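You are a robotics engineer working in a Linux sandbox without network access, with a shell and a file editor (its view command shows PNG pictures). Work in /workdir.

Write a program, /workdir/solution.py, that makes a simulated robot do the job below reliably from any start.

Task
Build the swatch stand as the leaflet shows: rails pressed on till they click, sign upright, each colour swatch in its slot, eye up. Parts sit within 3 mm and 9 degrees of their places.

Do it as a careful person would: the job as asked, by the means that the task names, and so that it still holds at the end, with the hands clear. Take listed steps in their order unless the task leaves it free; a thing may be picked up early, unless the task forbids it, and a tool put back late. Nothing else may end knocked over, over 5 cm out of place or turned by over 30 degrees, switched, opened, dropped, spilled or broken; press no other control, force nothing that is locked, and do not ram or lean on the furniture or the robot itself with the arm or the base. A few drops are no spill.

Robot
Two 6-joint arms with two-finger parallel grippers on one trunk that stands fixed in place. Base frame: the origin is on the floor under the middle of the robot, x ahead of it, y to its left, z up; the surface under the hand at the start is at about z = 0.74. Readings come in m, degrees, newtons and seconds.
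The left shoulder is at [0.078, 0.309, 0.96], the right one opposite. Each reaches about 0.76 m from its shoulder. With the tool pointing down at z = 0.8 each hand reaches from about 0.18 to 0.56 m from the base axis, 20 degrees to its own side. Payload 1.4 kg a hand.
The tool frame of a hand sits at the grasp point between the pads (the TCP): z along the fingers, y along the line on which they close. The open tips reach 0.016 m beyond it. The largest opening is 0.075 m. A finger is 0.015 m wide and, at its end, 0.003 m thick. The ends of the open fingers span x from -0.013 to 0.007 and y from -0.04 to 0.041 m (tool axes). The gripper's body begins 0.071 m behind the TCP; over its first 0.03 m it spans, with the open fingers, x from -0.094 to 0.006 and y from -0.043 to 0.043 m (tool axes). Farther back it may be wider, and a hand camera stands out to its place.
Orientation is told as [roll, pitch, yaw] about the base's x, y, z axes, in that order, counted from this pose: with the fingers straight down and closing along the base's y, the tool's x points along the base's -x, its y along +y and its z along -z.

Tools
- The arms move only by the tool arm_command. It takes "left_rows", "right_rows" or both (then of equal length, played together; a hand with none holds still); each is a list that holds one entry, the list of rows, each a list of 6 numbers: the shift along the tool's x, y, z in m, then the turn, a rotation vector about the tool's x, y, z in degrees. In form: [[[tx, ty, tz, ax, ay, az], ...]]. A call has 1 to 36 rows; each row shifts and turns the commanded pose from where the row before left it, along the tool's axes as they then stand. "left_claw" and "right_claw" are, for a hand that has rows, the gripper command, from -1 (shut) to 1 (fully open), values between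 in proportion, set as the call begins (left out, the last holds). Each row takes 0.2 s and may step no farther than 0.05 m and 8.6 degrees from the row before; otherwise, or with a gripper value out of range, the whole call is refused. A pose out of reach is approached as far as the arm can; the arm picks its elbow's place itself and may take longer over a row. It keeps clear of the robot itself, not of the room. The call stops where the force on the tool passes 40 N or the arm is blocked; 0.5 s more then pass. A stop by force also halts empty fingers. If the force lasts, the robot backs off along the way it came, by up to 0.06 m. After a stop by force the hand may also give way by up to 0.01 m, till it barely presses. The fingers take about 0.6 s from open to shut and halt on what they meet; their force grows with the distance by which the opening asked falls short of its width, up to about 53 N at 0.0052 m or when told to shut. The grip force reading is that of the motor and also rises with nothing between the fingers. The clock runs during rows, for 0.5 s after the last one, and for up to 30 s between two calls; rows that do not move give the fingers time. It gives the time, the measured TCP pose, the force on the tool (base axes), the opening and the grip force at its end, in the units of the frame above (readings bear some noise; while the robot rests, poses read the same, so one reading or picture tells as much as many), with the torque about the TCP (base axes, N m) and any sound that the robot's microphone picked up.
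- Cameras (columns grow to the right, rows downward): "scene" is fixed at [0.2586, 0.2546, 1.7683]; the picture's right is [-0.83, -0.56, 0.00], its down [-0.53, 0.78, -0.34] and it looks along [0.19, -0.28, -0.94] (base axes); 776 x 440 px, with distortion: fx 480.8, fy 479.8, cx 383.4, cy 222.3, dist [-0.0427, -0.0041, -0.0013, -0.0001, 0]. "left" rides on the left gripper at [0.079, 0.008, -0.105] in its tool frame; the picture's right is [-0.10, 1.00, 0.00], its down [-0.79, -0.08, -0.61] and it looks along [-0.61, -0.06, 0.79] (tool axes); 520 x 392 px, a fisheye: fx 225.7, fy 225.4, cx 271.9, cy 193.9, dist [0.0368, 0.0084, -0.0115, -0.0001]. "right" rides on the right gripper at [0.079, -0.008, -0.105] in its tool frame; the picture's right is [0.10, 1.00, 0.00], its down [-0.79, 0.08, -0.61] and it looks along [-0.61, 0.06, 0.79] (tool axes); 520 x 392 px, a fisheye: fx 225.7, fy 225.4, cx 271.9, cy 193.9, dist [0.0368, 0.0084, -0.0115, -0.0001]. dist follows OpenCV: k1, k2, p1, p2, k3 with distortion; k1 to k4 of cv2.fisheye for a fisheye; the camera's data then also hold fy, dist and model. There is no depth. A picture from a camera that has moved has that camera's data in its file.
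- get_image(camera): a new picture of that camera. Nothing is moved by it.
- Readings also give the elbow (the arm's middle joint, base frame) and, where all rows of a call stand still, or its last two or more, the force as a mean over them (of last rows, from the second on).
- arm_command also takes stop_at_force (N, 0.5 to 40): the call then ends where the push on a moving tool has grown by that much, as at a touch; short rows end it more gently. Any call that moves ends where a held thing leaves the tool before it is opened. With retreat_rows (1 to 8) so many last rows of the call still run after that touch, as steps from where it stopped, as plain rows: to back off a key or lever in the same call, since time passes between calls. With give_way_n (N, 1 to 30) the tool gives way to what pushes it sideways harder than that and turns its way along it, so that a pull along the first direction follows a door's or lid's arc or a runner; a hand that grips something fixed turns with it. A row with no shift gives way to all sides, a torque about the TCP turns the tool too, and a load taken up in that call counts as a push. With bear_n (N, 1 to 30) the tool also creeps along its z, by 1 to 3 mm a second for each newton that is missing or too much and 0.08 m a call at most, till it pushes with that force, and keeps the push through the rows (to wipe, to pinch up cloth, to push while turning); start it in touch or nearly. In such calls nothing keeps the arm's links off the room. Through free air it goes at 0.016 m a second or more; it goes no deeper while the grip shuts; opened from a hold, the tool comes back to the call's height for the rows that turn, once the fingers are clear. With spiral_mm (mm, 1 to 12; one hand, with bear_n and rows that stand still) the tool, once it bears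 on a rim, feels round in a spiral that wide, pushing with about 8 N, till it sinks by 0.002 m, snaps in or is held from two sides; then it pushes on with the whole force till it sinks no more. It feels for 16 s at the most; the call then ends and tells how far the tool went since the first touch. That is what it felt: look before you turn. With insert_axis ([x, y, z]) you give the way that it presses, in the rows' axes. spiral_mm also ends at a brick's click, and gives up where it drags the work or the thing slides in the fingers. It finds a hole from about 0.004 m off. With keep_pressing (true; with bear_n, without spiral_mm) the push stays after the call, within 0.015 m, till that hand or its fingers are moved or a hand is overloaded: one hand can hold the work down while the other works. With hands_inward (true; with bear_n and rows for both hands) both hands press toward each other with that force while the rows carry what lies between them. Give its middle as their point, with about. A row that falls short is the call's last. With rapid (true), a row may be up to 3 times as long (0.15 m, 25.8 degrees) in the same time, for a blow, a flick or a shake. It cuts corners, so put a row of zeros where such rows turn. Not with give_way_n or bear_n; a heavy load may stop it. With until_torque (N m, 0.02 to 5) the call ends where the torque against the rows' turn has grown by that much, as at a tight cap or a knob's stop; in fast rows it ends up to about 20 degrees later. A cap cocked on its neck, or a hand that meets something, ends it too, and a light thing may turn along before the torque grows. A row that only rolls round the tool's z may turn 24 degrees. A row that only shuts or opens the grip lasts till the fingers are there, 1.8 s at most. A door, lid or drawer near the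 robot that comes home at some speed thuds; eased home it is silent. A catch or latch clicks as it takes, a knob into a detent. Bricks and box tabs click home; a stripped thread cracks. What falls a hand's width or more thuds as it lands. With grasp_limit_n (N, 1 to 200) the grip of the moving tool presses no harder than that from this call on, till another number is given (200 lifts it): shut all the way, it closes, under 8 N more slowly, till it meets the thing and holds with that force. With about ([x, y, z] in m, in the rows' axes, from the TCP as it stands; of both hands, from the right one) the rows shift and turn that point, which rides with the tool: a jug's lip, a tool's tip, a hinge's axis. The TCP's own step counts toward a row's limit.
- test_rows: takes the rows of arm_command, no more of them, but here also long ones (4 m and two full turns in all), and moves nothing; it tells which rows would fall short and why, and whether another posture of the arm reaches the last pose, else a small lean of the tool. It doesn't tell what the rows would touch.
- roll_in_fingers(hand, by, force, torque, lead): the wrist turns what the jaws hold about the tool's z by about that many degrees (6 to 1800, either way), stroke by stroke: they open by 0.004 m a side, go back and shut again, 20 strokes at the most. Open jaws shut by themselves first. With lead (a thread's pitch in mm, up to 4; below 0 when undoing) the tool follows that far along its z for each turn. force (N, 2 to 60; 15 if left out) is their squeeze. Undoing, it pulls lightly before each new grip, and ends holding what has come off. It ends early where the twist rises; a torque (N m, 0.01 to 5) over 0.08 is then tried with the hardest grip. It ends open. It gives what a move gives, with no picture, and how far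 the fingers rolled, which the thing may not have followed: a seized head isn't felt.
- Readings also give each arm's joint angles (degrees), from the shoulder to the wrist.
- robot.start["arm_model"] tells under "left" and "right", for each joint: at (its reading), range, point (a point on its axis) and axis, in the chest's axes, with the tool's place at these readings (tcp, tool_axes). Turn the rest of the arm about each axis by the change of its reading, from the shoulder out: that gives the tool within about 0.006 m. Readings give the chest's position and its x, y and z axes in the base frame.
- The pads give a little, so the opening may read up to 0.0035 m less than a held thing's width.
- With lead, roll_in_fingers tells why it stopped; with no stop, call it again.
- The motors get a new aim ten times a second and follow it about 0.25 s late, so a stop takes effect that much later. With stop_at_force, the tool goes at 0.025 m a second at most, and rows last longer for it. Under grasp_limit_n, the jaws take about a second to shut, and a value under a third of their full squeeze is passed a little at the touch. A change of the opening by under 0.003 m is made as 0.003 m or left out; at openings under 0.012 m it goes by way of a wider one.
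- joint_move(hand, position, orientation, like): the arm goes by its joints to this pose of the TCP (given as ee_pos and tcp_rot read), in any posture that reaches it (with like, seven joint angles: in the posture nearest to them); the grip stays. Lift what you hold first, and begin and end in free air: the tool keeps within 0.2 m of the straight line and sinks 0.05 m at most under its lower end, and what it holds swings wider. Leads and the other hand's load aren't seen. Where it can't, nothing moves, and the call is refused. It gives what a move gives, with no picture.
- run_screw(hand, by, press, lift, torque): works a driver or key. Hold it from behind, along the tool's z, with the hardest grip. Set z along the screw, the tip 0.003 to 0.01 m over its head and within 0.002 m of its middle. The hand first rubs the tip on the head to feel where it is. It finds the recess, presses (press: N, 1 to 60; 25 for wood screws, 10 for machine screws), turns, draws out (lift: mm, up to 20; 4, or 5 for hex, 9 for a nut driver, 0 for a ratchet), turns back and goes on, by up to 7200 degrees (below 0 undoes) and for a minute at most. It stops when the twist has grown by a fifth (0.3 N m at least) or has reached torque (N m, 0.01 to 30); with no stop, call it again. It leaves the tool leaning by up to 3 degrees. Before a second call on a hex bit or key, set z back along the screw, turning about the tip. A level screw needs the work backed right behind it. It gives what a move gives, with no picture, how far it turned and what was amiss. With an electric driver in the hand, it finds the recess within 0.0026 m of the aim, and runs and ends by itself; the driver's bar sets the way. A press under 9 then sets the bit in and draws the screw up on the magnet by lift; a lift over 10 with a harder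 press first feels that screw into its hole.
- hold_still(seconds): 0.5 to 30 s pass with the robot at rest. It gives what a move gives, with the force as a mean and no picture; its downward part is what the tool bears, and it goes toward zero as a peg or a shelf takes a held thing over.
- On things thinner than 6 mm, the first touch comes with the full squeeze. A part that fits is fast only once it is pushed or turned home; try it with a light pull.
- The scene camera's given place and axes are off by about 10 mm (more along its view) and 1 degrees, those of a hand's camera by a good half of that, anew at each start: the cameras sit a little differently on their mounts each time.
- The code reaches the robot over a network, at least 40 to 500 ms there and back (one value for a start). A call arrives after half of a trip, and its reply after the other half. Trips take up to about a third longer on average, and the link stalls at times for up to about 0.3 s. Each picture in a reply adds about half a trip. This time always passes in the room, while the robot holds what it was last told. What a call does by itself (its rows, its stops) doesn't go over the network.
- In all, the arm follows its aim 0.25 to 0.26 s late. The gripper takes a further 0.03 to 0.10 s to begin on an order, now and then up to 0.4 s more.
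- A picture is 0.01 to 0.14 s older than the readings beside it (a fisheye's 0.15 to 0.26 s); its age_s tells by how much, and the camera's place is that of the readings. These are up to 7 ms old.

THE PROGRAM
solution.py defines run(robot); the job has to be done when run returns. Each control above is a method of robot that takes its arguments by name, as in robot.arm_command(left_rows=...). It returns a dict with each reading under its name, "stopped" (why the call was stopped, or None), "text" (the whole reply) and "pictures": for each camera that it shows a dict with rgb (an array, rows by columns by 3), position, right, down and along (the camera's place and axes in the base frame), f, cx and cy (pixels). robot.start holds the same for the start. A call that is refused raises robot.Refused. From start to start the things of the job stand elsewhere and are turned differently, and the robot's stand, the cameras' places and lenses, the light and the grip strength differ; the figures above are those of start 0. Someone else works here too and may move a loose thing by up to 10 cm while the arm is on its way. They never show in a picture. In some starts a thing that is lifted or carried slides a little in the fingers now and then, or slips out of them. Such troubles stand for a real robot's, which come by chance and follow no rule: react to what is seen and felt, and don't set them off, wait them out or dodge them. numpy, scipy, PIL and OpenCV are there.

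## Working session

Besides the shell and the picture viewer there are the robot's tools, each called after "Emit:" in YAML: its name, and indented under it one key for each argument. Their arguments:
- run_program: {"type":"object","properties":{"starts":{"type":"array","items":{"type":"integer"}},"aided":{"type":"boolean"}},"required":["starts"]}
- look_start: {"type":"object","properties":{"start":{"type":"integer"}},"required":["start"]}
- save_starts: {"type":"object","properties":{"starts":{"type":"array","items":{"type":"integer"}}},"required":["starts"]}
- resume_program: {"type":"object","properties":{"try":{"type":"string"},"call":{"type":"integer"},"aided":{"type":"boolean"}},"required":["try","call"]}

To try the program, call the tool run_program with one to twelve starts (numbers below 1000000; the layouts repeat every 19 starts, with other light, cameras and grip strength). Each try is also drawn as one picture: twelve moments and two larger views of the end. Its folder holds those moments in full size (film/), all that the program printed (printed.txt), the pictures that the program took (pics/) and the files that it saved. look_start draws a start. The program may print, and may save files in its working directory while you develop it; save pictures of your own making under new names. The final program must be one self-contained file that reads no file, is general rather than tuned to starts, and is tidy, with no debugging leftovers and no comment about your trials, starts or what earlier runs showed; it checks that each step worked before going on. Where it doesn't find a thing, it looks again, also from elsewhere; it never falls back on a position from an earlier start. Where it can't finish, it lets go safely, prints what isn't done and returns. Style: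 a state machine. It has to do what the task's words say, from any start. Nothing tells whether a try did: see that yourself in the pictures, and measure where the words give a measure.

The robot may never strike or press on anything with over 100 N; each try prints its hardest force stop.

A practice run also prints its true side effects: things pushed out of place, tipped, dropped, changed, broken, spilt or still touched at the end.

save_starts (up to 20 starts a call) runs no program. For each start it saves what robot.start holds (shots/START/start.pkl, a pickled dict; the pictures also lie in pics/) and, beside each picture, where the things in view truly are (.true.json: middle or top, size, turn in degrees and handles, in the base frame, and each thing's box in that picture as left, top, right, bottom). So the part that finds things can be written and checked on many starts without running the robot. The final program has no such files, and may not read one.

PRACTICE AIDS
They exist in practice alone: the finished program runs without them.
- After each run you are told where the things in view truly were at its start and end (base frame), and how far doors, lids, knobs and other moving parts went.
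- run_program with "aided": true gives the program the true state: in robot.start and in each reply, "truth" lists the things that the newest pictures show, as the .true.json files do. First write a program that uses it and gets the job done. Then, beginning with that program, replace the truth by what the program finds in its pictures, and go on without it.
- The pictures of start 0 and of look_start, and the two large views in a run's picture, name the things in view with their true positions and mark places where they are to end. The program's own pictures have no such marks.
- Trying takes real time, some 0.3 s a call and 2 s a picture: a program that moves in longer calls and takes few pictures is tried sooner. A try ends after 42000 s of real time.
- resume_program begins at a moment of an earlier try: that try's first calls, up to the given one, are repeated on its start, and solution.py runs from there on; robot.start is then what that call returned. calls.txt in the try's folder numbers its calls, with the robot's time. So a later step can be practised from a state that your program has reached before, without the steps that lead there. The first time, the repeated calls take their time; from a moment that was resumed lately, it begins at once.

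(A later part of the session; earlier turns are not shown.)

```bash
cd /workdir; cat dev/devw.py; cat dev/rp.py; cat dev/pv.py; cat dev/mk.py; cat dev/sm.py
```

```text
"""development wrapper: logs calls, fits and checkpoints"""
import sys,os,time,pickle,json,traceback,glob
os.environ['OMP_NUM_THREADS']=os.environ['OPENBLAS_NUM_THREADS']='1'
sys.path[:0]=['/workdir/src','/workdir/dev']
import a_base,b_rig,c_job
from c_job import *
cv2.setNumThreads(1)
np.set_printoptions(precision=1,suppress=True,linewidth=220)
SKIP=0;N=[0];LAST=[None];JOB=[None];IM={}
def say(*a):
    with open('say.txt','a') as f: print(*[round(float(x),2) if isinstance(x,(float,np.floating)) else x for x in a],file=f)
class Proxy:
    def __init__(s,robot): s.robot=robot;s.start=robot.start;s.Refused=robot.Refused
    def __getattr__(s,name):
        def f(**kw):
            r=getattr(s.robot,name)(**kw);N[0]+=1;LAST[0]=r
            rec={k:v for k,v in r.items() if k!='pictures'}
            if 'pictures' in r and r['pictures']:
                rec['pictures']={c:{**p,'rgb':cv2.imencode('.jpg',p['rgb'],[1,97,cv2.IMWRITE_JPEG_SAMPLING_FACTOR,cv2.IMWRITE_JPEG_SAMPLING_FACTOR_444])[1]} for c,p in r['pictures'].items()}
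            with open('calls.pk','ab') as g: pickle.dump((N[0],name,kw,rec),g)
            return r
        return f
def overlay(view,marks,tag,q):
    n=getattr(view,'n',N[0])
    with open('marks.pk','ab') as g: pickle.dump((n,tag,q,marks.pixels.astype(np.float32),marks.agreement(marks.pixels).astype(np.float16) if len(marks) else []),g)
_fit=a_base.fit;_hunt=a_base.choose;depth=[0]
def fit(view,frames,mk,need,**k):
    rel=[inv(view.arm.T)@f.T for f in frames];R=view.arm.T[:3,:3]
    q=_fit(view,frames,mk,need,**k)
    if not depth[0]:
        for f,A in list(zip(frames,rel))[:1]:
            d=difference(A,inv(view.arm.T)@f.T);m=mk();say('   see',getattr(view,'n',N[0]),f.name+'+'*(len(frames)>1),q,'OK' if q>=need else 'FAIL',len(m),'d',R@d[:3],np.degrees(R@d[3:]))
        overlay(view,m,frames[0].name,q)
    return q
def hunt(views,body,scene,*a,**k):
    depth[0]+=1
    try: q=_hunt(views,body,scene,*a,**k)
    finally: depth[0]-=1
    if q: say('   hunt',N[0],body.name,q,body.T[:3,3],yaw_of(body.T),'up',body.T[:3,2])
    if q:
        for v in views[:1] if len(views)==1 or body.holder else []: overlay(v,Marks.on_bodies(v,[body],list({*scene,body})),body.name,q)
    return q
for m in(a_base,b_rig,c_job): m.fit=fit;m.choose=hunt
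Arm.astray=False;Job.hands_gap=185
class Dev(Job):
    def note(s,*a): say('  #',*a)
    def look(s,arm):
        v=super().look(arm);v.n=N[0];s.truth=LAST[0].get('truth');return v
    def play(s,arm,commands,opening=None,rest=3,**o):
        s.q0=arm.joints;ok=super().play(arm,commands,opening,rest,**o);r=s.reply
        ex=[l for l in r['text'].split('\n') if l.strip() and not any(l.startswith(k) for k in('time_s','left_','right_','chest','left joints','right joints'))]
        if not getattr(s,'inmove',0) or ex or not ok: say('  ',N[0],arm.name[0],'play',o or '',arm.T[:3,3],'F',r[arm.name+'_force'],'op',arm.opening,r['stopped'] or '',ex or '')
        return ok
    def move(s,arm,*T,**o):
        s.inmove=1;dr,fr=arm.droop.copy(),arm.friction.copy()
        for t in T:
            if arm.room(t)<0: say('   !! unreachable',t[:3,3],arm.inverse(t))
        ok=super().move(arm,*T,**o);s.inmove=0;d=difference(T[-1],arm.T)
        with open('moves.pk','ab') as g: pickle.dump(dict(n=N[0],h=arm.name,q0=s.q0,q=arm.joints,goal=arm.aim(T[-1]),cmd=arm.inverse(arm.command)[0],head=arm.heading,droop=dr,fr=fr,ok=ok,o=o,held=bool(arm.held),mean=arm.mean),g)
        say('  ',N[0],arm.name[0],'to',T[-1][:3,3],'err',d[:3],np.degrees(d[3:]),'F',np.round(s.reply[arm.name+'_force']),'op',arm.opening)
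        return ok
    def step(s,state):
        rb=s.robot;s.robot=None;rp=s.reply;s.reply={k:v for k,v in rp.items() if k!='pictures'}
        vw=s.views;s.views={}
        c=s.__class__;s.__class__=Dev;pickle.dump((s,state.__name__),open(f'ck_{N[0]:04d}_{state.__name__}.pk','wb'));s.robot=rb;s.__class__=c;s.views=vw
        say('==',N[0],state.__name__,'t',s.reply['time_s'],'cpu',time.process_time())
        if state.__name__=='back_off' and s.todo and SKIP and s.troubles>=SKIP and not any(a.held for a in s.arms) and s.todo[0].kind=='swatch':
            p=s.todo.pop(0);s.troubles=0;say('  # SKIP',p.name);s.lost=[t for t in s.lost if t is not p];s.scene.remove(p)
            if not s.todo: return s.finish
        return super().step(state)
def resume(robot):
    """the checkpoint whose clock matches robot.start, if any"""
    if not os.path.exists('/workdir/dev/resume.txt'): return None
    for f in open('/workdir/dev/resume.txt').read().split():
        for g in glob.glob('/workdir/runs/'+f):
            s,name=pickle.load(open(g,'rb'))
            if robot.start.get('time_s',1)>0:
                N[0]=int(os.path.basename(g).split('_')[1]);return s,name
def run(robot,cls=Dev,first=None):
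    p=Proxy(robot);got=resume(robot)
    if got: s,name=got;s.__class__=cls;s.robot=p;state=getattr(s,first or name)
    else: s=cls(p);state=None
    try: s.run(state)
    except Exception: say(traceback.format_exc());print(traceback.format_exc()[-150:])
    for a in s.arms: say(a.name,'off',np.degrees(a.mean[:6]),'sag',np.degrees(a.mean[6:12]),'fr',a.friction,'mount',a.camera.mean[:3,3])
    say('end',N[0],'t',s.reply['time_s'],'cpu',time.process_time(),'plinth',s.plinth.T[:3,3],yaw_of(s.plinth.T))
"""replay helpers"""
from pv import *
sys.path.insert(0,'/workdir/src');from c_job import *
import devw;sys.modules['wrap']=devw
np.set_printoptions(precision=2,suppress=True,linewidth=200)
def ck(d,n=None):
    fs=sorted(glob.glob(d+'/ck_*'));fs=[f for f in fs if n is None or int(os.path.basename(f).split('_')[1])<=n];f=fs[-1]
    return pickle.load(open(f,'rb'))[0],int(os.path.basename(f).split('_')[1])
def picture(r,name): p=r['pictures'][name];return {**p,'rgb':cv2.imdecode(p['rgb'],1)}
def rebuild(s):
    """today's geometry on an old checkpoint"""
    B=Belief()
    for b in s.scene+s.unseen+[s.plinth,s.sign]: b.normals=getattr(b,'normals',np.eye(3));b.kind=getattr(b,'kind',b.name)
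    for b,new in [(s.plinth,make_plinth(B)),(s.sign,make_sign(B))]+[(r,make_rail(B,k)) for k,r in s.rails.items()]+[(w,make_swatch(B)) for w in s.swatches]:
        if new.name=='swatch': new.colour[:]=b.colour[0]
        for a in('normals','low','high','colour','points','tangents','holes'): setattr(b,a,getattr(new,a))
    if not hasattr(s,'stations'): s.stations=[Frame(s.belief) for _ in range(6)];s.left_out=[]
    for b in s.unseen: b.holes=np.zeros((0,6))
    for b in s.trays.values():
        new=make_tray(B)
        for p in TRAY_PLACES*(b in s.scene): new.hole(*p,STRIP_TOP,2.6,15.8,chamfer=0)
        if len(b.low)>len(new.low): new.box((SIGN_STRIP_X - 7, -95, TRAY_FLOOR), (SIGN_STRIP_X + 7, 95, STRIP_TOP), "tray")
        for a in('normals','low','high','colour','points','tangents','holes'): setattr(b,a,getattr(new,a))
def calls(d):
    if d not in CALLS: CALLS[d]={k:(nm,kw,r) for k,nm,kw,r in recs(d+'/calls.pk')}
    return CALLS[d]
def states(run,name):
    d=folder(run);fs=sorted(glob.glob(d+'/ck_*'),key=os.path.getmtime);N=[int(os.path.basename(f).split('_')[1]) for f in fs]+[10**6]
    return [(f,N[i],N[i+1]) for i,f in enumerate(fs) if f.endswith(name+'.pk')]
def yes(*a,**k): return True
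class Rep:
    def get_image(s,camera): return {'pictures':{camera:picture(s.r,camera)}}
def replay(f,n0,n1):
    """job, and (n, arm) for each picture of the state; job.look(arm) then gives that picture"""
    s=pickle.load(open(f,'rb'))[0];rebuild(s);s.__class__=Job;s.robot=Rep();C=calls(os.path.dirname(f));s.play=yes
    def gen():
        for k in range(n0+1,min(n1,max(C))+1):
            nm,kw,r=C[k]
            if nm!='get_image':
                for a in s.arms:a.read(r)
            elif not(k+2 in C and C[k+2][1]==kw and all(not any(x) for x in list(C[k+1][1].values())[0][0])):
                s.robot.r=r;yield k,[a for a in s.arms if a.name==kw['camera']][0]
    return s,gen()
def around(view,body,half=45,sc=5,text='',scene=None):
    c=np.clip(view.project(apply(body.T,(0,0,body.height/2))).astype(int),half,(520-half,392-half))
    return draw(view,[Marks.on_bodies(view,[body],scene or [body])],sc,(*(c-half),*(c+half)),text)
def quiet():
    for m in(devw.a_base,devw.b_rig,devw.c_job): m.fit=devw._fit;m.choose=devw._hunt
CALLS={}
def case(run,n):
    """job state just before picture n (earlier pictures since the checkpoint are skipped), and the view"""
    d=folder(run);s,n0=ck(d,n-1);rebuild(s)
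    if d not in CALLS: CALLS[d]={k:(nm,kw,r) for k,nm,kw,r in recs(d+'/calls.pk')}
    for k in range(n0+1,n):
        nm,kw,r=CALLS[d][k]
        if nm!='get_image':
            for a in s.arms:a.read(r)
    nm,kw,r=CALLS[d][n];arm=[a for a in s.arms if a.name==kw['camera']][0]
    return s,arm,View(arm,picture(r,arm.name),s.scene)
def draw(view,marks,sc=3,crop=(40,20,480,280),text=''):
    im=cv2.resize(view.rgb[:,:,::-1].astype(np.uint8),None,fx=sc,fy=sc,interpolation=cv2.INTER_CUBIC)
    for m in marks:
        for u,g in zip(m.pixels,m.agreement(m.pixels) if len(m) else []): cv2.circle(im,tuple(((u+.5)*sc*16-8).astype(int)),int(6+3*sc),(0,255,0) if g>.4 else (0,0,255),-1,cv2.LINE_AA,4)
    x0,y0,x1,y1=[int(c*sc) for c in crop];im=np.ascontiguousarray(im[y0:y1,x0:x1][::-1,::-1]);cv2.putText(im,text,(5,16),0,.5,(0,255,255),1);return im
"""pv.py run scale cols idx... : logged pictures with fit marks, turned by 180 degrees -> v/a.png ; idx may be n, n:x0,y0,x1,y1 ; -n = no marks"""
import sys,pickle,cv2,numpy as np,glob,os
from lm import montage
def recs(p):
    out=[]
    if os.path.exists(p):
      with open(p,'rb') as f:
        while 1:
            try: out.append(pickle.load(f))
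            except EOFError: break
    return out
def folder(r): return sorted(glob.glob(f'/workdir/runs/{r}'))[-1]
def pics(d):
    return {n:{c:{**p,'rgb':p['rgb']} for c,p in r['pictures'].items()} for n,_,_,r in recs(d+'/calls.pk') if 'pictures' in r}
if __name__=='__main__':
    os.system('rm -f /workdir/v/a.png');sc,cols=float(sys.argv[2]),int(sys.argv[3]);ims=[];crop=(40,20,480,280);d=None;auto=0
    for a in [sys.argv[1]]+sys.argv[4:]:
        if 'start' in a: d=folder(a);P=pics(d);M=recs(d+'/marks.pk');continue
        if a[0]=='c': auto=int(a[1:]);continue
        if ',' in a: auto=0;crop=tuple(map(int,a.split(',')));continue
        n=min(P,key=lambda k:abs(k-abs(int(a))));p=list(P[n].values())[0];im=cv2.imdecode(p['rgb'],1)[:,:,::-1]
        im=cv2.resize(((im/255.)**.85*255).astype(np.uint8),None,fx=sc,fy=sc,interpolation=cv2.INTER_CUBIC);t=str(n)
        for k,tag,q,px,ag in {m[1]:m for m in sorted((m for m in M if m[0]==n),key=lambda m:m[2])}.values():
            if k==n and a[0]!='-':
                t+=f' {tag[:8]} {q:.2f}'
                for u,g in zip(px,ag): cv2.circle(im,tuple(((u+.5)*sc*16-8).astype(int)),int(6+3*sc),(0,255,0) if g>.4 else (0,0,255),-1,cv2.LINE_AA,4)
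        if auto:
            c=np.clip([m[3] for m in M if m[0]==n and len(m[3])][-1].mean(0).astype(int),auto,(520-auto,392-auto));crop=(*(c-auto),*(c+auto))
        x0,y0,x1,y1=[int(c*sc) for c in crop];im=np.ascontiguousarray(im[y0:y1,x0:x1][::-1,::-1]);cv2.putText(im,t,(5,16),0,.5,(0,255,255),1);ims.append(im)
    cv2.imwrite('/workdir/v/a.png',montage(ims,cols))
"""builds the self-contained program"""
import re,sys
a,b,c=[open(f'/workdir/src/{n}.py').read() for n in('a_base','b_rig','c_job')]
b=b.split('\n',1)[1];c=c.split('\n',1)[1]
t=a.rstrip()+'\n\n'+b.rstrip()+'\n\n'+c.rstrip()+'\n'
t=re.sub(r'    def note\(self, \*words\):\n        pass\n\n','',t)
t=re.sub(r'    def step\(self, state\):\n        return state\(\)\n\n','',t)
t=''.join(l for l in t.splitlines(True) if not l.strip().startswith(('self.note(','self.info =')))
t=t.replace('self.step(state)','state()').replace('def run(self, state=None):\n        state = state or self.calibrate','def run(self):\n        state = self.calibrate')
t+='\n\ndef run(robot):\n    Job(robot).run()\n'
compile(t,'s','exec');assert 'note(' not in t
open(sys.argv[1] if len(sys.argv)>1 else '/workdir/solution.py','w').write(t);print(len(t.splitlines()),'lines')
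"""sm.py run [v]: one line per part"""
import sys,glob,re
for d in sorted(glob.glob(f'/workdir/runs/{sys.argv[1]}*')):
    L=open(d+'/say.txt').read().split('\n');print('**',d.split('/')[-1]);line='';n=0;cur=None
    for l in L:
        if l.startswith('=='): n=l.split()[1];st=l.split()[2]
        if '# grasp' in l:
            w=l.split();line+=f" ; {n} {w[2][:4]}{'R' if w[3]=='rail' else ''} {[x for x in w if x in('left','right')][0][0]}"
        elif '# in ' in l: line+=' in'+re.findall(r'-?[\d.]+',l)[2]
        elif '# felt' in l: line+=' f'+re.findall(r'-?[\d.]+',l)[4]
        elif '# left' in l: w=re.findall(r'-?[\d.]+',l);line+=f' |{w[0]} z{w[3]} r{w[4]}' if st!='inspect' else f' i{w[0][1:]}/{w[3]}'
        elif 'heard' in l: line+=' <'+re.search(r"heard: ([^']*)",l)[1]+'>'
        elif 'TROUBLE' in l: line+=f' !{n} {st}: '+l.split('TROUBLE ')[1]+'!'
        elif '# located' in l: line+=' loc '+' '.join(l.split()[2:5])
        elif '# DROP' in l: line+=' DROP '+' '.join(l.split()[4:])
        elif '# plan' in l: line+=' draw-'+l.split()[2][0]
        elif 'stopped' in l: line+=' STOP@'+l.split()[0]
        elif 'Error' in l or l.startswith('end'): line+='\n'+l
    if len(sys.argv)<3: line=re.sub(r' ; \d+ \w+ [lr] in-?[0-3]\.\d? (<snap>|\|0\.[6-9]\d? z\S+ r\S+)(?= ;| i| draw)','.',line);line=re.sub(r' i\.[6-9]\d?/-?[0-2]\.\d?',',',line);line=re.sub(r'( loc [a-z ]+ 0.0( \S+)??)(?= loc| !)','~',line)
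    print(line[:900]+(' ... '+line[-70:] if len(line)>900 else ''))
```

```bash
cd /workdir; ls runs/037_start235 | head -20; sed -n 1,120p runs/037_start235/say.txt | cut -c1-200
```

```text
calls.pk
calls.txt
ck_0000_calibrate.pk
ck_0010_find_trays.pk
ck_0024_find_parts.pk
ck_0024_find_plinth.pk
ck_0024_read_leaflet.pk
ck_0030_draw_plinth.pk
ck_0030_search.pk
ck_0034_back_off.pk
ck_0036_draw_plinth.pk
ck_0036_search.pk
ck_0051_draw_plinth.pk
ck_0051_next_part.pk
ck_0051_pick.pk
ck_0063_carry.pk
ck_0063_next_part.pk
ck_0071_insert.pk
ck_0074_feel.pk
ck_0074_press.pk
== 0 calibrate t 0.0 cpu 0.34
   1 l to [310. 330. 900.] err [ 0.4 -0.8 -0.1] [-0.2  0.2 -0. ] F [0. 0. 1.] op 74.9
   2 l play  [310.4 329.2 899.9] F [-0.7, -0.6, 0.1] op 74.9  
   see 3 left 0.72 OK 128 d [0. 0. 0.] [0. 0. 0.]
   4 l play  [311.3 328.8 899.7] F [0.4, 0.1, 1.2] op 30.4  
   see 5 left 0.67 OK 128 d [0. 0. 0.] [0. 0. 0.]
   6 r to [ 310. -330.  900.] err [-0.2  1.5 -0.8] [ 0.2 -0.1  0.1] F [-0. -1.  1.] op 74.9
   7 r play  [ 309.8 -328.5  899.2] F [-0.5, -0.3, 0.7] op 74.9  
   see 8 right 0.75 OK 128 d [0. 0. 0.] [0. 0. 0.]
   9 r play  [ 310.2 -328.1  898. ] F [0.1, -0.7, 0.9] op 30.0  
   see 10 right 0.67 OK 128 d [0. 0. 0.] [0. 0. 0.]
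== 10 find_trays t 13.8 cpu 0.55
   11 l to [430. 300. 970.] err [-1.4 -0.1 -0.4] [0.3 0.2 0.2] F [-2.  0. -2.] op 74.9
   hunt 12 tray 1.37 [566.1 335.5 740. ] 4.55 up [-0.  0.  1.]
  # ['grey ', 'blue ', 'purpl', 'yello', 'teal ', 'orang'] [[86.0, 83.0, 77.0], [48.0, 66.0, 115.0], [70.0, 46.0, 87.0], [158.0, 122.0, 27.0], [40.0, 99.0, 91.0], [135.0, 64.0, 26.0]]
   see 12 tray+ 0.89 OK 699 d [ 0.  -0.1  0. ] [ 0.1 -0.   0. ]
   13 l to [520.1 341.4 890. ] err [0.2 2.5 1.3] [ 0.1 -0.1  0.2] F [-4.  0. -0.] op 74.9
   see 14 tray+ 0.87 OK 616 d [ 4.1 -1.   0.1] [ 0.8 -0.3  0.1]
   15 l to [523.1 316.8 890. ] err [-1.  -1.5 -2. ] [-0.1  0.3 -0.3] F [1. 0. 0.] op 74.9
   see 16 tray+ 0.81 OK 559 d [ 0.8 -0.4  0.2] [-0.2 -0.1 -0. ]
  # ['grey ', 'blue ', 'purpl', 'yello', 'teal ', 'orang'] [[86.0, 83.0, 77.0], [48.0, 66.0, 116.0], [79.0, 52.0, 99.0], [157.0, 122.0, 27.0], [39.0, 98.0, 90.0], [174.0, 83.0, 34.0]]
   17 l to [330. 340. 930.] err [-1.4  0.2  0.4] [-0.1 -0.1  0.2] F [ 2.  0. -0.] op 74.9
   18 r to [ 430. -300.  970.] err [-0.8 -2.4 -0.3] [-0.3  0.5 -0.4] F [-3.  0. -2.] op 74.9
   hunt 19 tray 1.33 [ 570.9 -247.2  740. ] 1.15 up [ 0. -0.  1.]
  # ['grey ', 'blue ', 'purpl', 'yello', 'teal ', 'orang', 'red s', 'brown', 'green', 'black', 'white', 'pink '] [[126.0, 41.0, 30.0], [116.0, 79.0, 51.0], [51.0, 100.0, 52.0], [49.0, 41.0, 33.0], [12
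   see 19 tray+ 0.93 OK 611 d [ 0.  -0.1 -0.1] [0.1 0.  0. ]
   20 r to [ 525.9 -238.9  890. ] err [0.6 0.8 1.8] [ 0.3 -0.1  0.1] F [-3. -1.  0.] op 74.9
   see 21 tray+ 0.84 OK 482 d [ 1.8 -0.1  0.9] [ 0.4 -0.2 -0.1]
   22 r to [ 527.3 -260.5  890. ] err [-0.3 -2.6  1.7] [-0.3 -0.2 -0.3] F [-2. -0. -0.] op 74.9
   see 23 tray+ 0.85 OK 525 d [0.1 0.8 0.2] [-0.1 -0.1 -0. ]
  # ['grey ', 'blue ', 'purpl', 'yello', 'teal ', 'orang', 'red s', 'brown', 'green', 'black', 'white', 'pink '] [[134.0, 44.0, 33.0], [112.0, 77.0, 51.0], [55.0, 106.0, 56.0], [46.0, 38.0, 31.0], [12
   24 r to [ 330. -340.  930.] err [ 1.2 -0.1 -1.3] [ 0.  -0.2  0.4] F [ 2.  0. -0.] op 74.9
== 24 find_parts t 61.7 cpu 4.63
  # sign [np.float64(0.12353678047657013), np.float64(2.1143727004280137)]
   hunt 24 low rail 0.84 [600.1 332.4 744. ] -87.25 up [-0. -0.  1.]
   hunt 24 low rail 0.59 [598.4 329.5 754.8] -87.22 up [ 1.  0. -0.]
   hunt 24 low rail 0.55 [612.8 330.7 755. ] -87.1 up [-1.  -0.1  0. ]
   hunt 24 low rail 0.52 [ 605.5 -248.9  744.6] -89.49 up [-0.  0.  1.]
   hunt 24 low rail 0.48 [ 592.  -250.1  755. ] -89.37 up [1. 0. 0.]
   hunt 24 low rail 0.47 [ 612.3 -247.8  754.7] -89.43 up [-1. -0. -0.]
   hunt 24 middle rail 0.48 [661.3 333.6 744.5] -87.63 up [-0.  0.  1.]
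   hunt 24 middle rail 0.42 [592.7 330.2 754.6] -87.46 up [1. 0. 0.]
   hunt 24 middle rail 0.4 [625.5 330.9 754.5] -87.8 up [-1. -0. -0.]
   hunt 24 middle rail 0.86 [ 605.6 -247.4  744.1] -89.38 up [0. 0. 1.]
   hunt 24 middle rail 0.54 [ 595.4 -248.2  754.6] -89.81 up [1. 0. 0.]
   hunt 24 middle rail 0.47 [ 627.4 -245.9  754.6] -89.72 up [-1. -0. -0.]
   hunt 24 high rail 0.75 [661.8 334.2 744. ] -87.45 up [-0. -0.  1.]
   hunt 24 high rail 0.41 [592.8 330.2 754.6] -87.45 up [1. 0. 0.]
   hunt 24 high rail 0.39 [641.5 333.7 754.6] -87.59 up [-1. -0. -0.]
   hunt 24 high rail 0.6 [ 605.5 -244.3  743.3] -89.37 up [-0.  0.  1.]
   hunt 24 high rail 0.45 [ 596.  -247.8  755.1] -89.1 up [ 1.  0. -0.]
   hunt 24 high rail 0.41 [ 646.2 -248.7  755.1] -89.22 up [-1. -0. -0.]
  # [(476, 'l', [600.0, 332.0, 744.0]), (173, 'l', [598.0, 330.0, 755.0]), (168, 'l', [613.0, 331.0, 755.0]), (349, 'l', [605.0, -249.0, 745.0]), (111, 'l', [592.0, -250.0, 755.0]), (133, 'l', [612.0,
   hunt 24 middle rail 0.86 [ 605.7 -248.2  744.2] -89.46 up [0. 0. 1.]
   hunt 24 low rail 0.84 [600.2 331.4 744. ] -87.35 up [-0. -0.  1.]
   hunt 24 high rail 0.75 [660.9 334.1 743.8] -87.42 up [-0. -0.  1.]
== 24 read_leaflet t 61.7 cpu 46.26
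== 24 find_plinth t 61.7 cpu 46.27
   25 l to [460.  110.5 950. ] err [ 3.8 -1.3  2.4] [-0.  -0.8 -0.2] F [-1.  2.  0.] op 74.9
   see 26 tray+ 0.89 OK 103 d [-0.1 -1.8 -0.5] [-0.2 -0.1  0.1]
   27 l to [330. 340. 930.] err [-1.6 -0.6 -1.6] [-0.4  0.5 -0.1] F [ 1. -0.  0.] op 74.9
   28 r to [460.  -29.7 950. ] err [-0.9  0.4 -1. ] [-0.3  0.2  0.3] F [-11.  -6.  -3.] op 74.9
   see 29 tray+ 0.91 OK 321 d [-0.1 -0.4 -0.7] [ 0.1  0.1 -0.1]
   hunt 29 plinth 0.95 [540.8  34.5 740.1] -102.99 up [ 0. -0.  1.]
   30 r to [ 330. -340.  930.] err [ 1.4 -0.7  0.3] [-0.  -0.3 -0.1] F [2. 0. 0.] op 74.9
== 30 search t 116.3 cpu 51.79
== 30 draw_plinth t 116.3 cpu 51.79
  # room 25.37 -118.33 77.01
  # plan plinth right 10 39 [93.6 76.7 31.2] [-0.6  0.1 -0.8] [345.  -5.]
   31 r to [594.5 -74.  856.2] err [0.1 2.4 2.2] [ 0.3 -0.3  0. ] F [12.  2.  1.] op 39.8
   see 32 tray+ 0.86 OK 339 d [ 0.2  1.1 -0.2] [0.2 0.  0.1]
   see 32 plinth 0.87 OK 499 d [0.1 0.1 0. ] [-0. -0.  0.]
   33 r to [594.4 -73.9 796.3] err [ 0.1 -0.7  0.7] [0.1 0.1 0.1] F [2. 0. 1.] op 39.8
   see 34 tray+ 0.59 OK 425 d [-0.4 -0.2 -0.4] [0.1 0.1 0.1]
   see 34 plinth 0.06 OK 370 d [-0.2 -0.  -0.6] [-0.   0.1  0. ]
   see 34 plinth 0.07 OK 391 d [-1.5 -1.4  0.4] [ 0.1  0.1 -1.3]
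   see 34 plinth 0.36 OK 266 d [-43.4   4.5   7.6] [-1.6  4.4  4.8]
   hunt 34 plinth 0.78 [461.6  67.1 740.3] -104.4 up [-0.  0.  1.]
  # track moved 137.75 251
  # TROUBLE the plinth has moved
== 34 back_off t 126.4 cpu 54.79
   35 r to [582.  -99.8 837.6] err [-2.1 -1.8 -4.8] [-0.1  0.6 -0.1] F [ 2.  1. -0.] op 39.8
   36 r to [ 330. -340.  930.] err [ 1.1 -0.1  1.6] [ 0.  -0.  -0.2] F [2. 0. 0.] op 39.8
== 36 search t 137.0 cpu 54.84
== 36 draw_plinth t 137.0 cpu 54.84
  # room 26.1 -76.33 75.6
  # plan plinth right 32 32 [ 5.6 78.5 29.7] [-0.6  0.  -0.8] [345.  -5.]
   37 r to [532.8  40.  855.1] err [0.1 2.3 2.1] [ 0.3 -0.4  0.2] F [-3. -2.  0.] op 39.8
   see 38 plinth 0.76 OK 314 d [-0.9  0.7  1.5] [0.2 0.2 0.1]
   39 r to [536.3  42.2 795.2] err [-1.4 -0.9  1. ] [ 0.1  0.6 -0.1] F [-1.  0. -0.] op 39.8
   see 40 plinth 0.71 OK 357 d [-0.6  0.7  0.9] [-0.  -0.2  0. ]
   see 40 plinth 0.72 OK 353 d [-0.5  0.7  1. ] [-0.  -0.3  0. ]
   41 r to [535.4  42.1 770.3] err [-0.6  0.3 -0.8] [-0.1 -0.2  0.3] F [3. 2. 1.] op 39.8
   see 42 plinth 0.57 OK 398 d [-0.2  1.   0.8] [ 0.1 -0.1 -0. ]
   see 42 plinth 0.56 OK 400 d [-0.2  1.   0.9] [ 0.1 -0.2 -0. ]
   43 r to [535.1  42.2 770.3] err [-0.1 -0.2  1.7] [-0.1  0.1 -0.1] F [ 2.  0. -0.] op 39.8
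   44 r to [535.1  42.2 770.3] err [-0.1 -0.1 -0.5] [ 0.  -0.4  0.1] F [3. 2. 0.] op 39.8
   45 r play  [534.8  42.2 769.4] F [-1.9, -2.2, -0.1] op 17.9  
   47 r to [339.4 -83.5 769.8] err [2.9 6.5 0.8] [ 1.5 -0.   0.3] F [ 1.  5. -1.] op 17.9
   48 r play  [342.8 -75.3 770.9] F [-0.7, 1.0, -0.4] op 39.8  
   49 r to [342.8 -75.3 830.9] err [ 0.4 -0.2 -1.1] [ 0.1 -0.2  0.1] F [-0.  0. -2.] op 39.8
   see 50 plinth 0.79 OK 348 d [1.1 1.2 1.8] [ 0.2 -0.   0.2]
   51 r to [ 330. -340.  930.] err [1.8 0.5 0.8] [-0.2 -0.3 -0.4] F [ 0.  0. -2.] op 39.8
== 51 draw_plinth t 181.2 cpu 56.82
  # room 26.76 27.5 0.42
== 51 next_part t 181.2 cpu 57.28
== 51 pick t 181.2 cpu 57.28
  # grasp low rail 8.16 left 32.0 [  0.   11.  180.   20.   -4.    2.1]
   52 l to [587.  328.2 822.3] err [-1.9  0.4 -3.9] [-0.1  0.5  0.5] F [16. -0. -1.] op 32.4
   see 53 tray+ 0.88 OK 594 d [ 2.1 -0.8  2. ] [ 0.3 -0.3 -0. ]
   see 53 low rail 0.85 OK 324 d [ 1.3 -0.2  0.5] [-0.1 -0.2  0.1]
   54 l to [599.6 327.7 787.5] err [ 6.3 -0.3  5.2] [ 0.2 -1.3 -0.1] F [-4.  0.  0.] op 32.4
   see 55 tray+ 0.92 OK 524 d [ 0.7 -1.  -0.3] [0.  0.  0.1]
   see 55 low rail 0.87 OK 257 d [ 0.1 -0.1 -0. ] [-0.  -0.  -0.1]
   56 l to [600.9 327.5 787.5] err [-2.1 -2.1  0. ] [-0.3  0.5 -0.2] F [-3. -0.  1.] op 32.4
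   57 l to [602.7 327.5 762.6] err [-0.   0.   1.5] [ 0.1 -0.2  0.5] F [-4. -1. -0.] op 32.4
   see 58 tray+ 0.9 OK 383 d [-0.4  0.2 -0.3] [0.1 0.1 0. ]
   see 58 low rail 0.74 OK 272 d [-0.1  0.1 -0.1] [-0.1  0.   0. ]
   59 l to [602.7 327.7 762.6] err [-0.9  0.  -1.4] [-0.3  0.1 -0.1] F [ 4. -0. -0.] op 32.4
   60 l to [602.7 327.7 762.6] err [-1.   0.4 -1. ] [ 0.1  0.1 -0.1] F [-3.  1. -0.] op 32.4
```

```bash
cd /workdir; awk '/grasp high rail/{f=1} f{print}' runs/037_start235/say.txt | sed -n 1,150p | cut -c1-170
```

```text
  # grasp high rail 11.87 left 46.0 [  0.   22.  180.   20.  -18.    4.7]
   110 r to [ 330. -340.  930.] err [ 2.3 -1.3  3. ] [-0.4 -0.4 -0.1] F [1. 0. 0.] op 36.3
   111 l to [640.  347.5 836.9] err [ 0.5 -0.2  2.3] [-0.2 -0.2 -0.4] F [-4.  0. -0.] op 45.6
   see 112 tray+ 0.88 OK 419 d [-1.4  1.3 -0.3] [0.3 0.2 0.1]
   see 112 high rail 0.8 OK 315 d [-0.4  0.3  0.3] [-0. -0.  0.]
   113 l to [650.4 348.2 803.8] err [0.9 1.4 1.4] [ 0.3 -0.2  0.1] F [-3. -1.  1.] op 45.6
   see 114 tray+ 0.91 OK 313 d [-0.9 -0.1 -0.2] [ 0.1  0.2 -0. ]
   see 114 high rail 0.61 OK 354 d [ 0.1 -0.2  0.3] [ 0. -0. -0.]
   see 114 high rail 0.61 OK 353 d [ 0.1 -0.2  0.3] [ 0.  -0.1 -0.1]
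   115 l to [650.3 348.  803.8] err [-1.3 -0.6 -2.7] [0.1 0.5 0.3] F [ 4. -1. -0.] op 45.6
   116 l to [658.  348.5 780.1] err [2.9 0.4 2.3] [ 0.2 -0.6 -0.2] F [-4.  0.  0.] op 45.6
   see 117 tray+ 0.9 OK 192 d [-0.2  0.4 -0.1] [0.1 0.  0. ]
   see 117 high rail 0.57 OK 342 d [-0.   0.  -0.1] [-0.  0.  0.]
   see 117 high rail 0.57 OK 343 d [-0.   0.1 -0.1] [-0.  0.  0.]
   118 l to [658.1 348.5 780.1] err [-3.3  0.2 -5.1] [-0.1  1.1  0. ] F [ 0. -0.  0.] op 45.6
   119 l to [658.1 348.5 780.1] err [-0.3 -0.1  1.1] [-0.1  0.   0.1] F [ 4. -1. -1.] op 45.6
   120 l play  [659.7 349.  785.3] F [4.3, 0.0, 1.0] op 21.5  
   121 l to [659.7 349.  803.3] err [-5.1 -0.4 -8.1] [-0.   1.4  0. ] F [12.  1. -3.] op 21.5
   122 l to [643.8 347.7 850.3] err [ -7.9  -1.  -12.2] [-0.3  2.1 -0. ] F [ 2. -1. -2.] op 21.5
== 122 next_part t 361.9 cpu 66.44
== 122 carry t 361.9 cpu 66.44
   123 l to [347.4 -34.7 859.6] err [0.5 0.1 1. ] [-0.6 -0.3  0.2] F [ 1. -1. -1.] op 21.5
   124 r to [ 374.6 -228.3  861.8] err [-0.7 -0.6 -0.6] [0.2 0.5 0. ] F [0. 0. 1.] op 0.0
   see 125 tray+ 0.87 OK 777 d [-1.5  0.8 -1.4] [0.  0.2 0.1]
   see 125 plinth+ 0.88 OK 420 d [ 0.7 -1.8 -0.8] [-0.1 -0.  -0.1]
   see 125 high rail 0.5 OK 123 d [-0.6 -0.6  0.5] [-0.2  1.2  0.5]
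   see 125 high rail 0.46 OK 128 d [-0.4 -1.4  0.5] [-0.6  1.3  1. ]
   see 125 high rail 0.61 OK 138 d [ 3.5 -3.7 -0.1] [-2.9  2.2  5.4]
   see 126 plinth+ 0.87 OK 732 d [ 0.6 -4.1  1.6] [-0.7 -0.1  0.1]
   see 126 high rail 0.85 OK 209 d [-4.7 -0.4  1.3] [-0.4 -2.6 -5. ]
   128 l to [347.2 -35.5 818.1] err [-0.9 -0.9  2.7] [-0.7  0.1 -0.2] F [-1.  2. -0.] op 21.5
   see 129 tray+ 0.88 OK 777 d [-0.2 -0.  -0.2] [ 0.  0. -0.]
   see 129 plinth+ 0.86 OK 271 d [ 0.1 -0.1 -0. ] [-0.   0.  -0.1]
   see 129 high rail 0.62 OK 144 d [-1.2 -1.6  0.1] [-0.7 -0.1  0.2]
   see 129 high rail 0.66 OK 149 d [-4.2 -7.2  3.1] [-3.6  0.4  0.8]
   see 129 high rail 0.69 OK 139 d [-3.4 -6.8  2.4] [-5.6  0.4  1.1]
   see 130 plinth+ 0.8 OK 918 d [-1.1 -5.   1.8] [-0.9  0.2  0. ]
   see 130 high rail 0.84 OK 209 d [-0.1 -0.6 -0.7] [ 0.1 -0.7 -1.4]
== 130 insert t 376.8 cpu 68.33
   131 l to [348.3 -35.2 806.3] err [ 1.4 -2.1  1.8] [-0.6 -0.1 -0.5] F [-1.  3. -0.] op 21.5
   see 132 plinth+ 0.81 OK 951 d [-0.6 -0.9  0.8] [-0.2  0.2 -0.1]
   see 132 high rail 0.84 OK 209 d [ 0.7  0.2 -0.4] [ 0.1  0.2 -0. ]
  # off [-2.8  1.7 13.2  0.3  0.2 -0.4]
   133 l to [347.5 -35.4 806.7] err [ 1.4 -1.   1.5] [ 0.  -0.2  0.1] F [ 1. -1. -2.] op 21.5
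   134 l to [347.5 -35.4 806.7] err [-0.5 -0.5 -0.6] [-0.1  0.2  0.1] F [ 1. -2. -2.] op 21.5
   135 l to [347.4 -35.5 794.1] err [-1.  -0.8 11. ] [-0.3  0.2  0.1] F [-1.  2.  4.] op 21.5
  # in [ 1.2  1.  11.   0.3 -0.2  0.1]
== 135 feel t 390.9 cpu 68.64
   136 l to [347.5 -35.4 802.7] err [-1.5 -8.1 -2.7] [-1.6  0.5  0.1] F [-2.  2.  2.] op 21.5
  # felt (0, 0) [ 1.9  9.2  5.9  1.6 -0.6  0.1]
   137 l to [345.6 -44.6 800.1] err [-0.1 -0.6 -0.8] [-0.1  0.3  0.2] F [0. 2. 2.] op 21.5
  # felt (0, 2) [ 2.2  9.8  5.1  0.1 -0.3  0.2]
== 137 press t 402.5 cpu 68.7
   138 l play  [345.5 -45.2 799. ] F [-0.4, 0.2, 1.6] op 21.5  
   139 l play  [345.6 -45.5 800.2] F [1.2, -0.1, 1.6] op 21.5  
  # TROUBLE the high rail does not click
== 139 back_off t 410.4 cpu 68.72
   140 r to [ 330. -340.  930.] err [1.6 0.4 2.4] [-0.2 -0.3  0.1] F [ 0.  1. -1.] op 0.0
   141 l to [345.7 -45.6 850.3] err [ 0.5 -0.9  0.4] [0.1 0.1 0.1] F [ 0.  1. -3.] op 21.5
   142 l to [330. 340. 930.] err [-2.3  0.5  0. ] [0.6 0.1 0. ] F [ 1. -1. -1.] op 21.5
== 142 search t 422.9 cpu 68.81
== 142 draw_plinth t 422.9 cpu 68.81
  # room 21.59 26.11 0.6
== 142 next_part t 422.9 cpu 69.1
== 142 carry t 422.9 cpu 69.1
   143 l to [347.7 -35.3 857.7] err [-0.7 -0.1 -1.6] [-0.3  0.5  0.3] F [-1.  3. -1.] op 21.5
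   144 r to [ 373.6 -229.5  859.4] err [-1.6 -0.3 -1.1] [-0.2  0.6  0.1] F [0. 0. 1.] op 0.0
   see 145 tray+ 0.85 OK 754 d [-1.3  0.4 -1.2] [0.  0.2 0. ]
   see 145 plinth+ 0.91 OK 390 d [ 0.3  0.2 -0.4] [-0.1 -0.  -0.1]
   see 145 high rail 0.61 OK 136 d [-1.  -0.7  1.2] [-0.4 -0.2  0. ]
   see 145 high rail 0.6 OK 134 d [-2.8 -1.2  1.5] [-0.3 -0.3 -0.1]
   see 145 high rail 0.61 OK 136 d [-4.1 -1.5  1.5] [-0.4 -0.4 -0.4]
   see 146 plinth+ 0.91 OK 895 d [-0.8 -1.6  1.1] [-0.2  0.1  0. ]
   see 146 high rail 0.86 OK 209 d [ 0.4  0.3 -1.2] [ 0.   0.1 -0.4]
   148 l to [347.6 -35.6 817.8] err [-0.7 -0.9  0.5] [-0.1  0.2 -0.1] F [ 1.  0. -1.] op 21.5
   see 149 tray+ 0.88 OK 759 d [0.  0.1 0. ] [-0. -0.  0.]
   see 149 plinth+ 0.88 OK 270 d [-0.1 -0.  -0. ] [-0.  0.  0.]
   see 149 high rail 0.58 OK 150 d [ 0.2 -0.   2. ] [-0.4 -0.2  0.1]
   see 149 high rail 0.64 OK 152 d [-1.6 -0.9  2.5] [-0.6 -0.3 -0. ]
   see 149 high rail 0.7 OK 150 d [-3.5 -0.5  2.1] [-1.2 -0.4 -0.4]
   see 150 plinth+ 0.84 OK 901 d [-0.   0.   0.8] [-0.1  0.1 -0. ]
   see 150 high rail 0.71 OK 205 d [ 0.4  0.1 -1.7] [0.3 0.1 0.3]
   see 150 high rail 0.85 OK 207 d [ 3.2  0.4 -2.6] [0.5 0.6 0.4]
== 150 insert t 438.4 cpu 71.08
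   151 l to [347.8 -35.6 806.3] err [-0.2 -0.  -0.1] [-0.1  0.   0. ] F [-0. -0. -0.] op 21.5
   see 152 plinth+ 0.85 OK 864 d [-0.4  0.4  0.3] [-0.   0.1  0.1]
   see 152 high rail 0.83 OK 204 d [-0.1  0.2 -0.2] [0.2 0.2 0. ]
  # off [-0.1  0.4 11.9 -0.1 -0.1  0. ]
   153 l to [347.7 -35.7 794. ] err [ 0.1 -1.  11. ] [-0.1 -0.  -0.1] F [ 1. -2.  4.] op 21.5
  # in [-0.1  1.2 11.   0.1  0.  -0.1]
== 153 feel t 447.3 cpu 71.39
   154 l to [347.8 -35.7 802.6] err [ 0.8 -8.1  0.5] [-1.7 -0.4 -0.4] F [-1. -0.  3.] op 21.5
  # felt (0, 0) [-1.   9.3  9.1  1.7  0.4 -0.4]
   155 l to [347.8 -37.7 802.6] err [ 0.9 -7.4  0.2] [-1.3 -0.6 -0.2] F [-0. -1.  4.] op 21.5
  # felt (0, 2) [-1.2 10.3  8.8  1.3  0.6 -0.3]
   156 l to [347.7 -33.7 802.6] err [  0.5 -10.    0.6] [-1.5 -0.9 -0.5] F [ 1. -1.  4.] op 21.5
  # felt (0, -2) [-1.   9.1  9.2  1.5  0.9 -0.5]
   157 l to [345.2 -34.7 802.6] err [ 0.1 -9.4 -3.5] [-1.8 -0.1 -0.5] F [ 1. -0.  3.] op 21.5
  # felt (2.5, -1) [ 2.5  9.7  5.1  1.8  0.1 -0.5]
== 157 press t 470.6 cpu 71.49
   158 l play  [345.5 -44.3 798. ] F [0.4, 0.1, 1.7] op 21.5  
   159 l play  [344.9 -44.7 797.5] F [1.3, -2.0, 1.5] op 21.5  
  # TROUBLE the high rail does not click
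== 159 back_off t 478.5 cpu 71.51
   160 r to [ 330. -340.  930.] err [-0.4 -1.4  1.1] [-0.  -0.3  0.1] F [-0.  0. -1.] op 0.0
   161 l to [345.2 -44.6 847.7] err [-0.   0.1 -2.2] [ 0.3  0.2 -0.1] F [ 0.  0. -2.] op 21.5
   162 l to [330. 340. 930.] err [-1.4  1.3  0.6] [ 0.7 -0.1  0. ] F [ 3. -0. -2.] op 21.5
== 162 search t 491.1 cpu 71.59
== 162 draw_plinth t 491.1 cpu 71.59
  # room 21.56 26.31 0.61
== 162 next_part t 491.1 cpu 71.9
== 162 carry t 491.1 cpu 71.9
   163 l to [348.  -35.4 857.6] err [-0.5 -0.4 -2.1] [-0.3  0.2 -0.1] F [-1.  2. -1.] op 21.5
   164 r to [ 374.1 -230.1  859.1] err [ 0.4  0.5 -1.4] [ 0.2  0.1 -0.1] F [ 0. -0.  1.] op 0.0
   see 165 tray+ 0.88 OK 762 d [-1.1  0.3 -0.9] [-0.1  0.1  0.1]
   see 165 plinth+ 0.91 OK 389 d [ 0.3  0.4 -0.1] [-0.1  0.  -0.1]
   see 165 high rail 0.52 OK 123 d [-0.6 -0.4 -2.7] [ 0.4 -1.1  0.3]
   see 165 high rail 0.55 OK 120 d [-2.3 -0.3 -2.9] [ 0.2 -1.2 -0.2]
   see 165 high rail 0.57 OK 120 d [-3.6 -0.9 -2.5] [ 0.7 -1.4 -0.6]
   see 166 plinth+ 0.91 OK 963 d [-0.5 -0.7 -1.3] [-0.2 -0.1  0.4]
   see 166 high rail 0.65 OK 217 d [ 0.8  0.3 -2. ] [-0.1 -0.5  0.2]
   see 166 high rail 0.81 OK 214 d [ 1.1  0.6 -3.1] [0.1 0.1 0.3]
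   168 l to [347.1 -36.2 822. ] err [-1.7  1.6 -1. ] [-0.1  0.3 -0.1] F [-1.  2. -1.] op 21.5
   see 169 tray+ 0.87 OK 767 d [ 0.  -0.1  0. ] [-0. -0. -0.]
   see 169 plinth+ 0.89 OK 273 d [-0.  -0.   0.1] [0. 0. 0.]
   see 169 high rail 0.67 OK 148 d [0.  1.1 3.2] [-0.6  0.1  0.1]
   see 169 high rail 0.68 OK 148 d [-1.8 -0.3  4.1] [-0.3 -0.2 -0.2]
   see 169 high rail 0.67 OK 148 d [-1.8 -0.2  3.9] [-0.8 -0.1 -0.1]
   see 170 plinth+ 0.78 OK 1021 d [0.4 2.2 1.4] [ 0.6 -0.2  0.1]
   see 170 high rail 0.83 OK 214 d [ 0.3  0.4 -1.9] [ 0.1 -0.1 -0.1]
== 170 insert t 506.8 cpu 73.88
   171 l to [347.6 -36.4 810.4] err [ 1.6 -0.9  1.5] [ 0.1 -0.4  0.1] F [ 1.  0. -1.] op 21.5
   see 172 plinth+ 0.8 OK 950 d [-0.5 -0.2  0.3] [-0.1  0.   0. ]
   see 172 high rail 0.84 OK 215 d [ 0.1  0.1 -0.4] [0.1 0.2 0. ]
  # off [-2.4  0.6 13.3 -0.2  0.3  0.1]
   173 l to [347.4 -36.4 810.8] err [-0.1 -1.3 -0.8] [-0.3  0.1 -0.1] F [ 1. -3. -2.] op 21.5
   174 l to [347.4 -36.4 810.8] err [-0.9  0.2  0.7] [ 0.   0.1 -0.1] F [ 2. -3. -2.] op 21.5
   175 l to [347.3 -36.5 798.2] err [-0.8  0.1 10.9] [ 0.4  0.  -0.2] F [-1.  1.  3.] op 21.5
  # in [ 0.9 -0.4 10.9 -0.4  0.  -0.2]
== 175 feel t 520.6 cpu 74.21
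   176 l to [347.4 -36.5 806.8] err [ 0.6 -8.8  0.1] [-1.7 -0.5 -0.2] F [-1.  1.  3.] op 21.5
  # felt (0, 0) [-0.8 10.1  8.7  1.7  0.4 -0.2]
   177 l to [347.4 -38.5 806.8] err [-2.2 -6.2 -3.5] [-1.2  0.6 -0. ] F [0. 2. 2.] op 21.5
  # felt (0, 2) [ 2.8  9.   5.1  1.2 -0.7 -0. ]
== 177 press t 532.2 cpu 74.26
   178 l play  [345.2 -45.  802.7] F [1.9, -1.2, 1.9] op 21.5  
   179 l play  [344.6 -45.1 802.3] F [1.0, 0.1, 1.5] op 21.5  
  # TROUBLE the high rail does not click
== 179 back_off t 540.1 cpu 74.29
   180 r to [ 330. -340.  930.] err [-0.  -0.1  1.5] [-0.1 -0.2  0.1] F [ 0.  0. -0.] op 0.0
```

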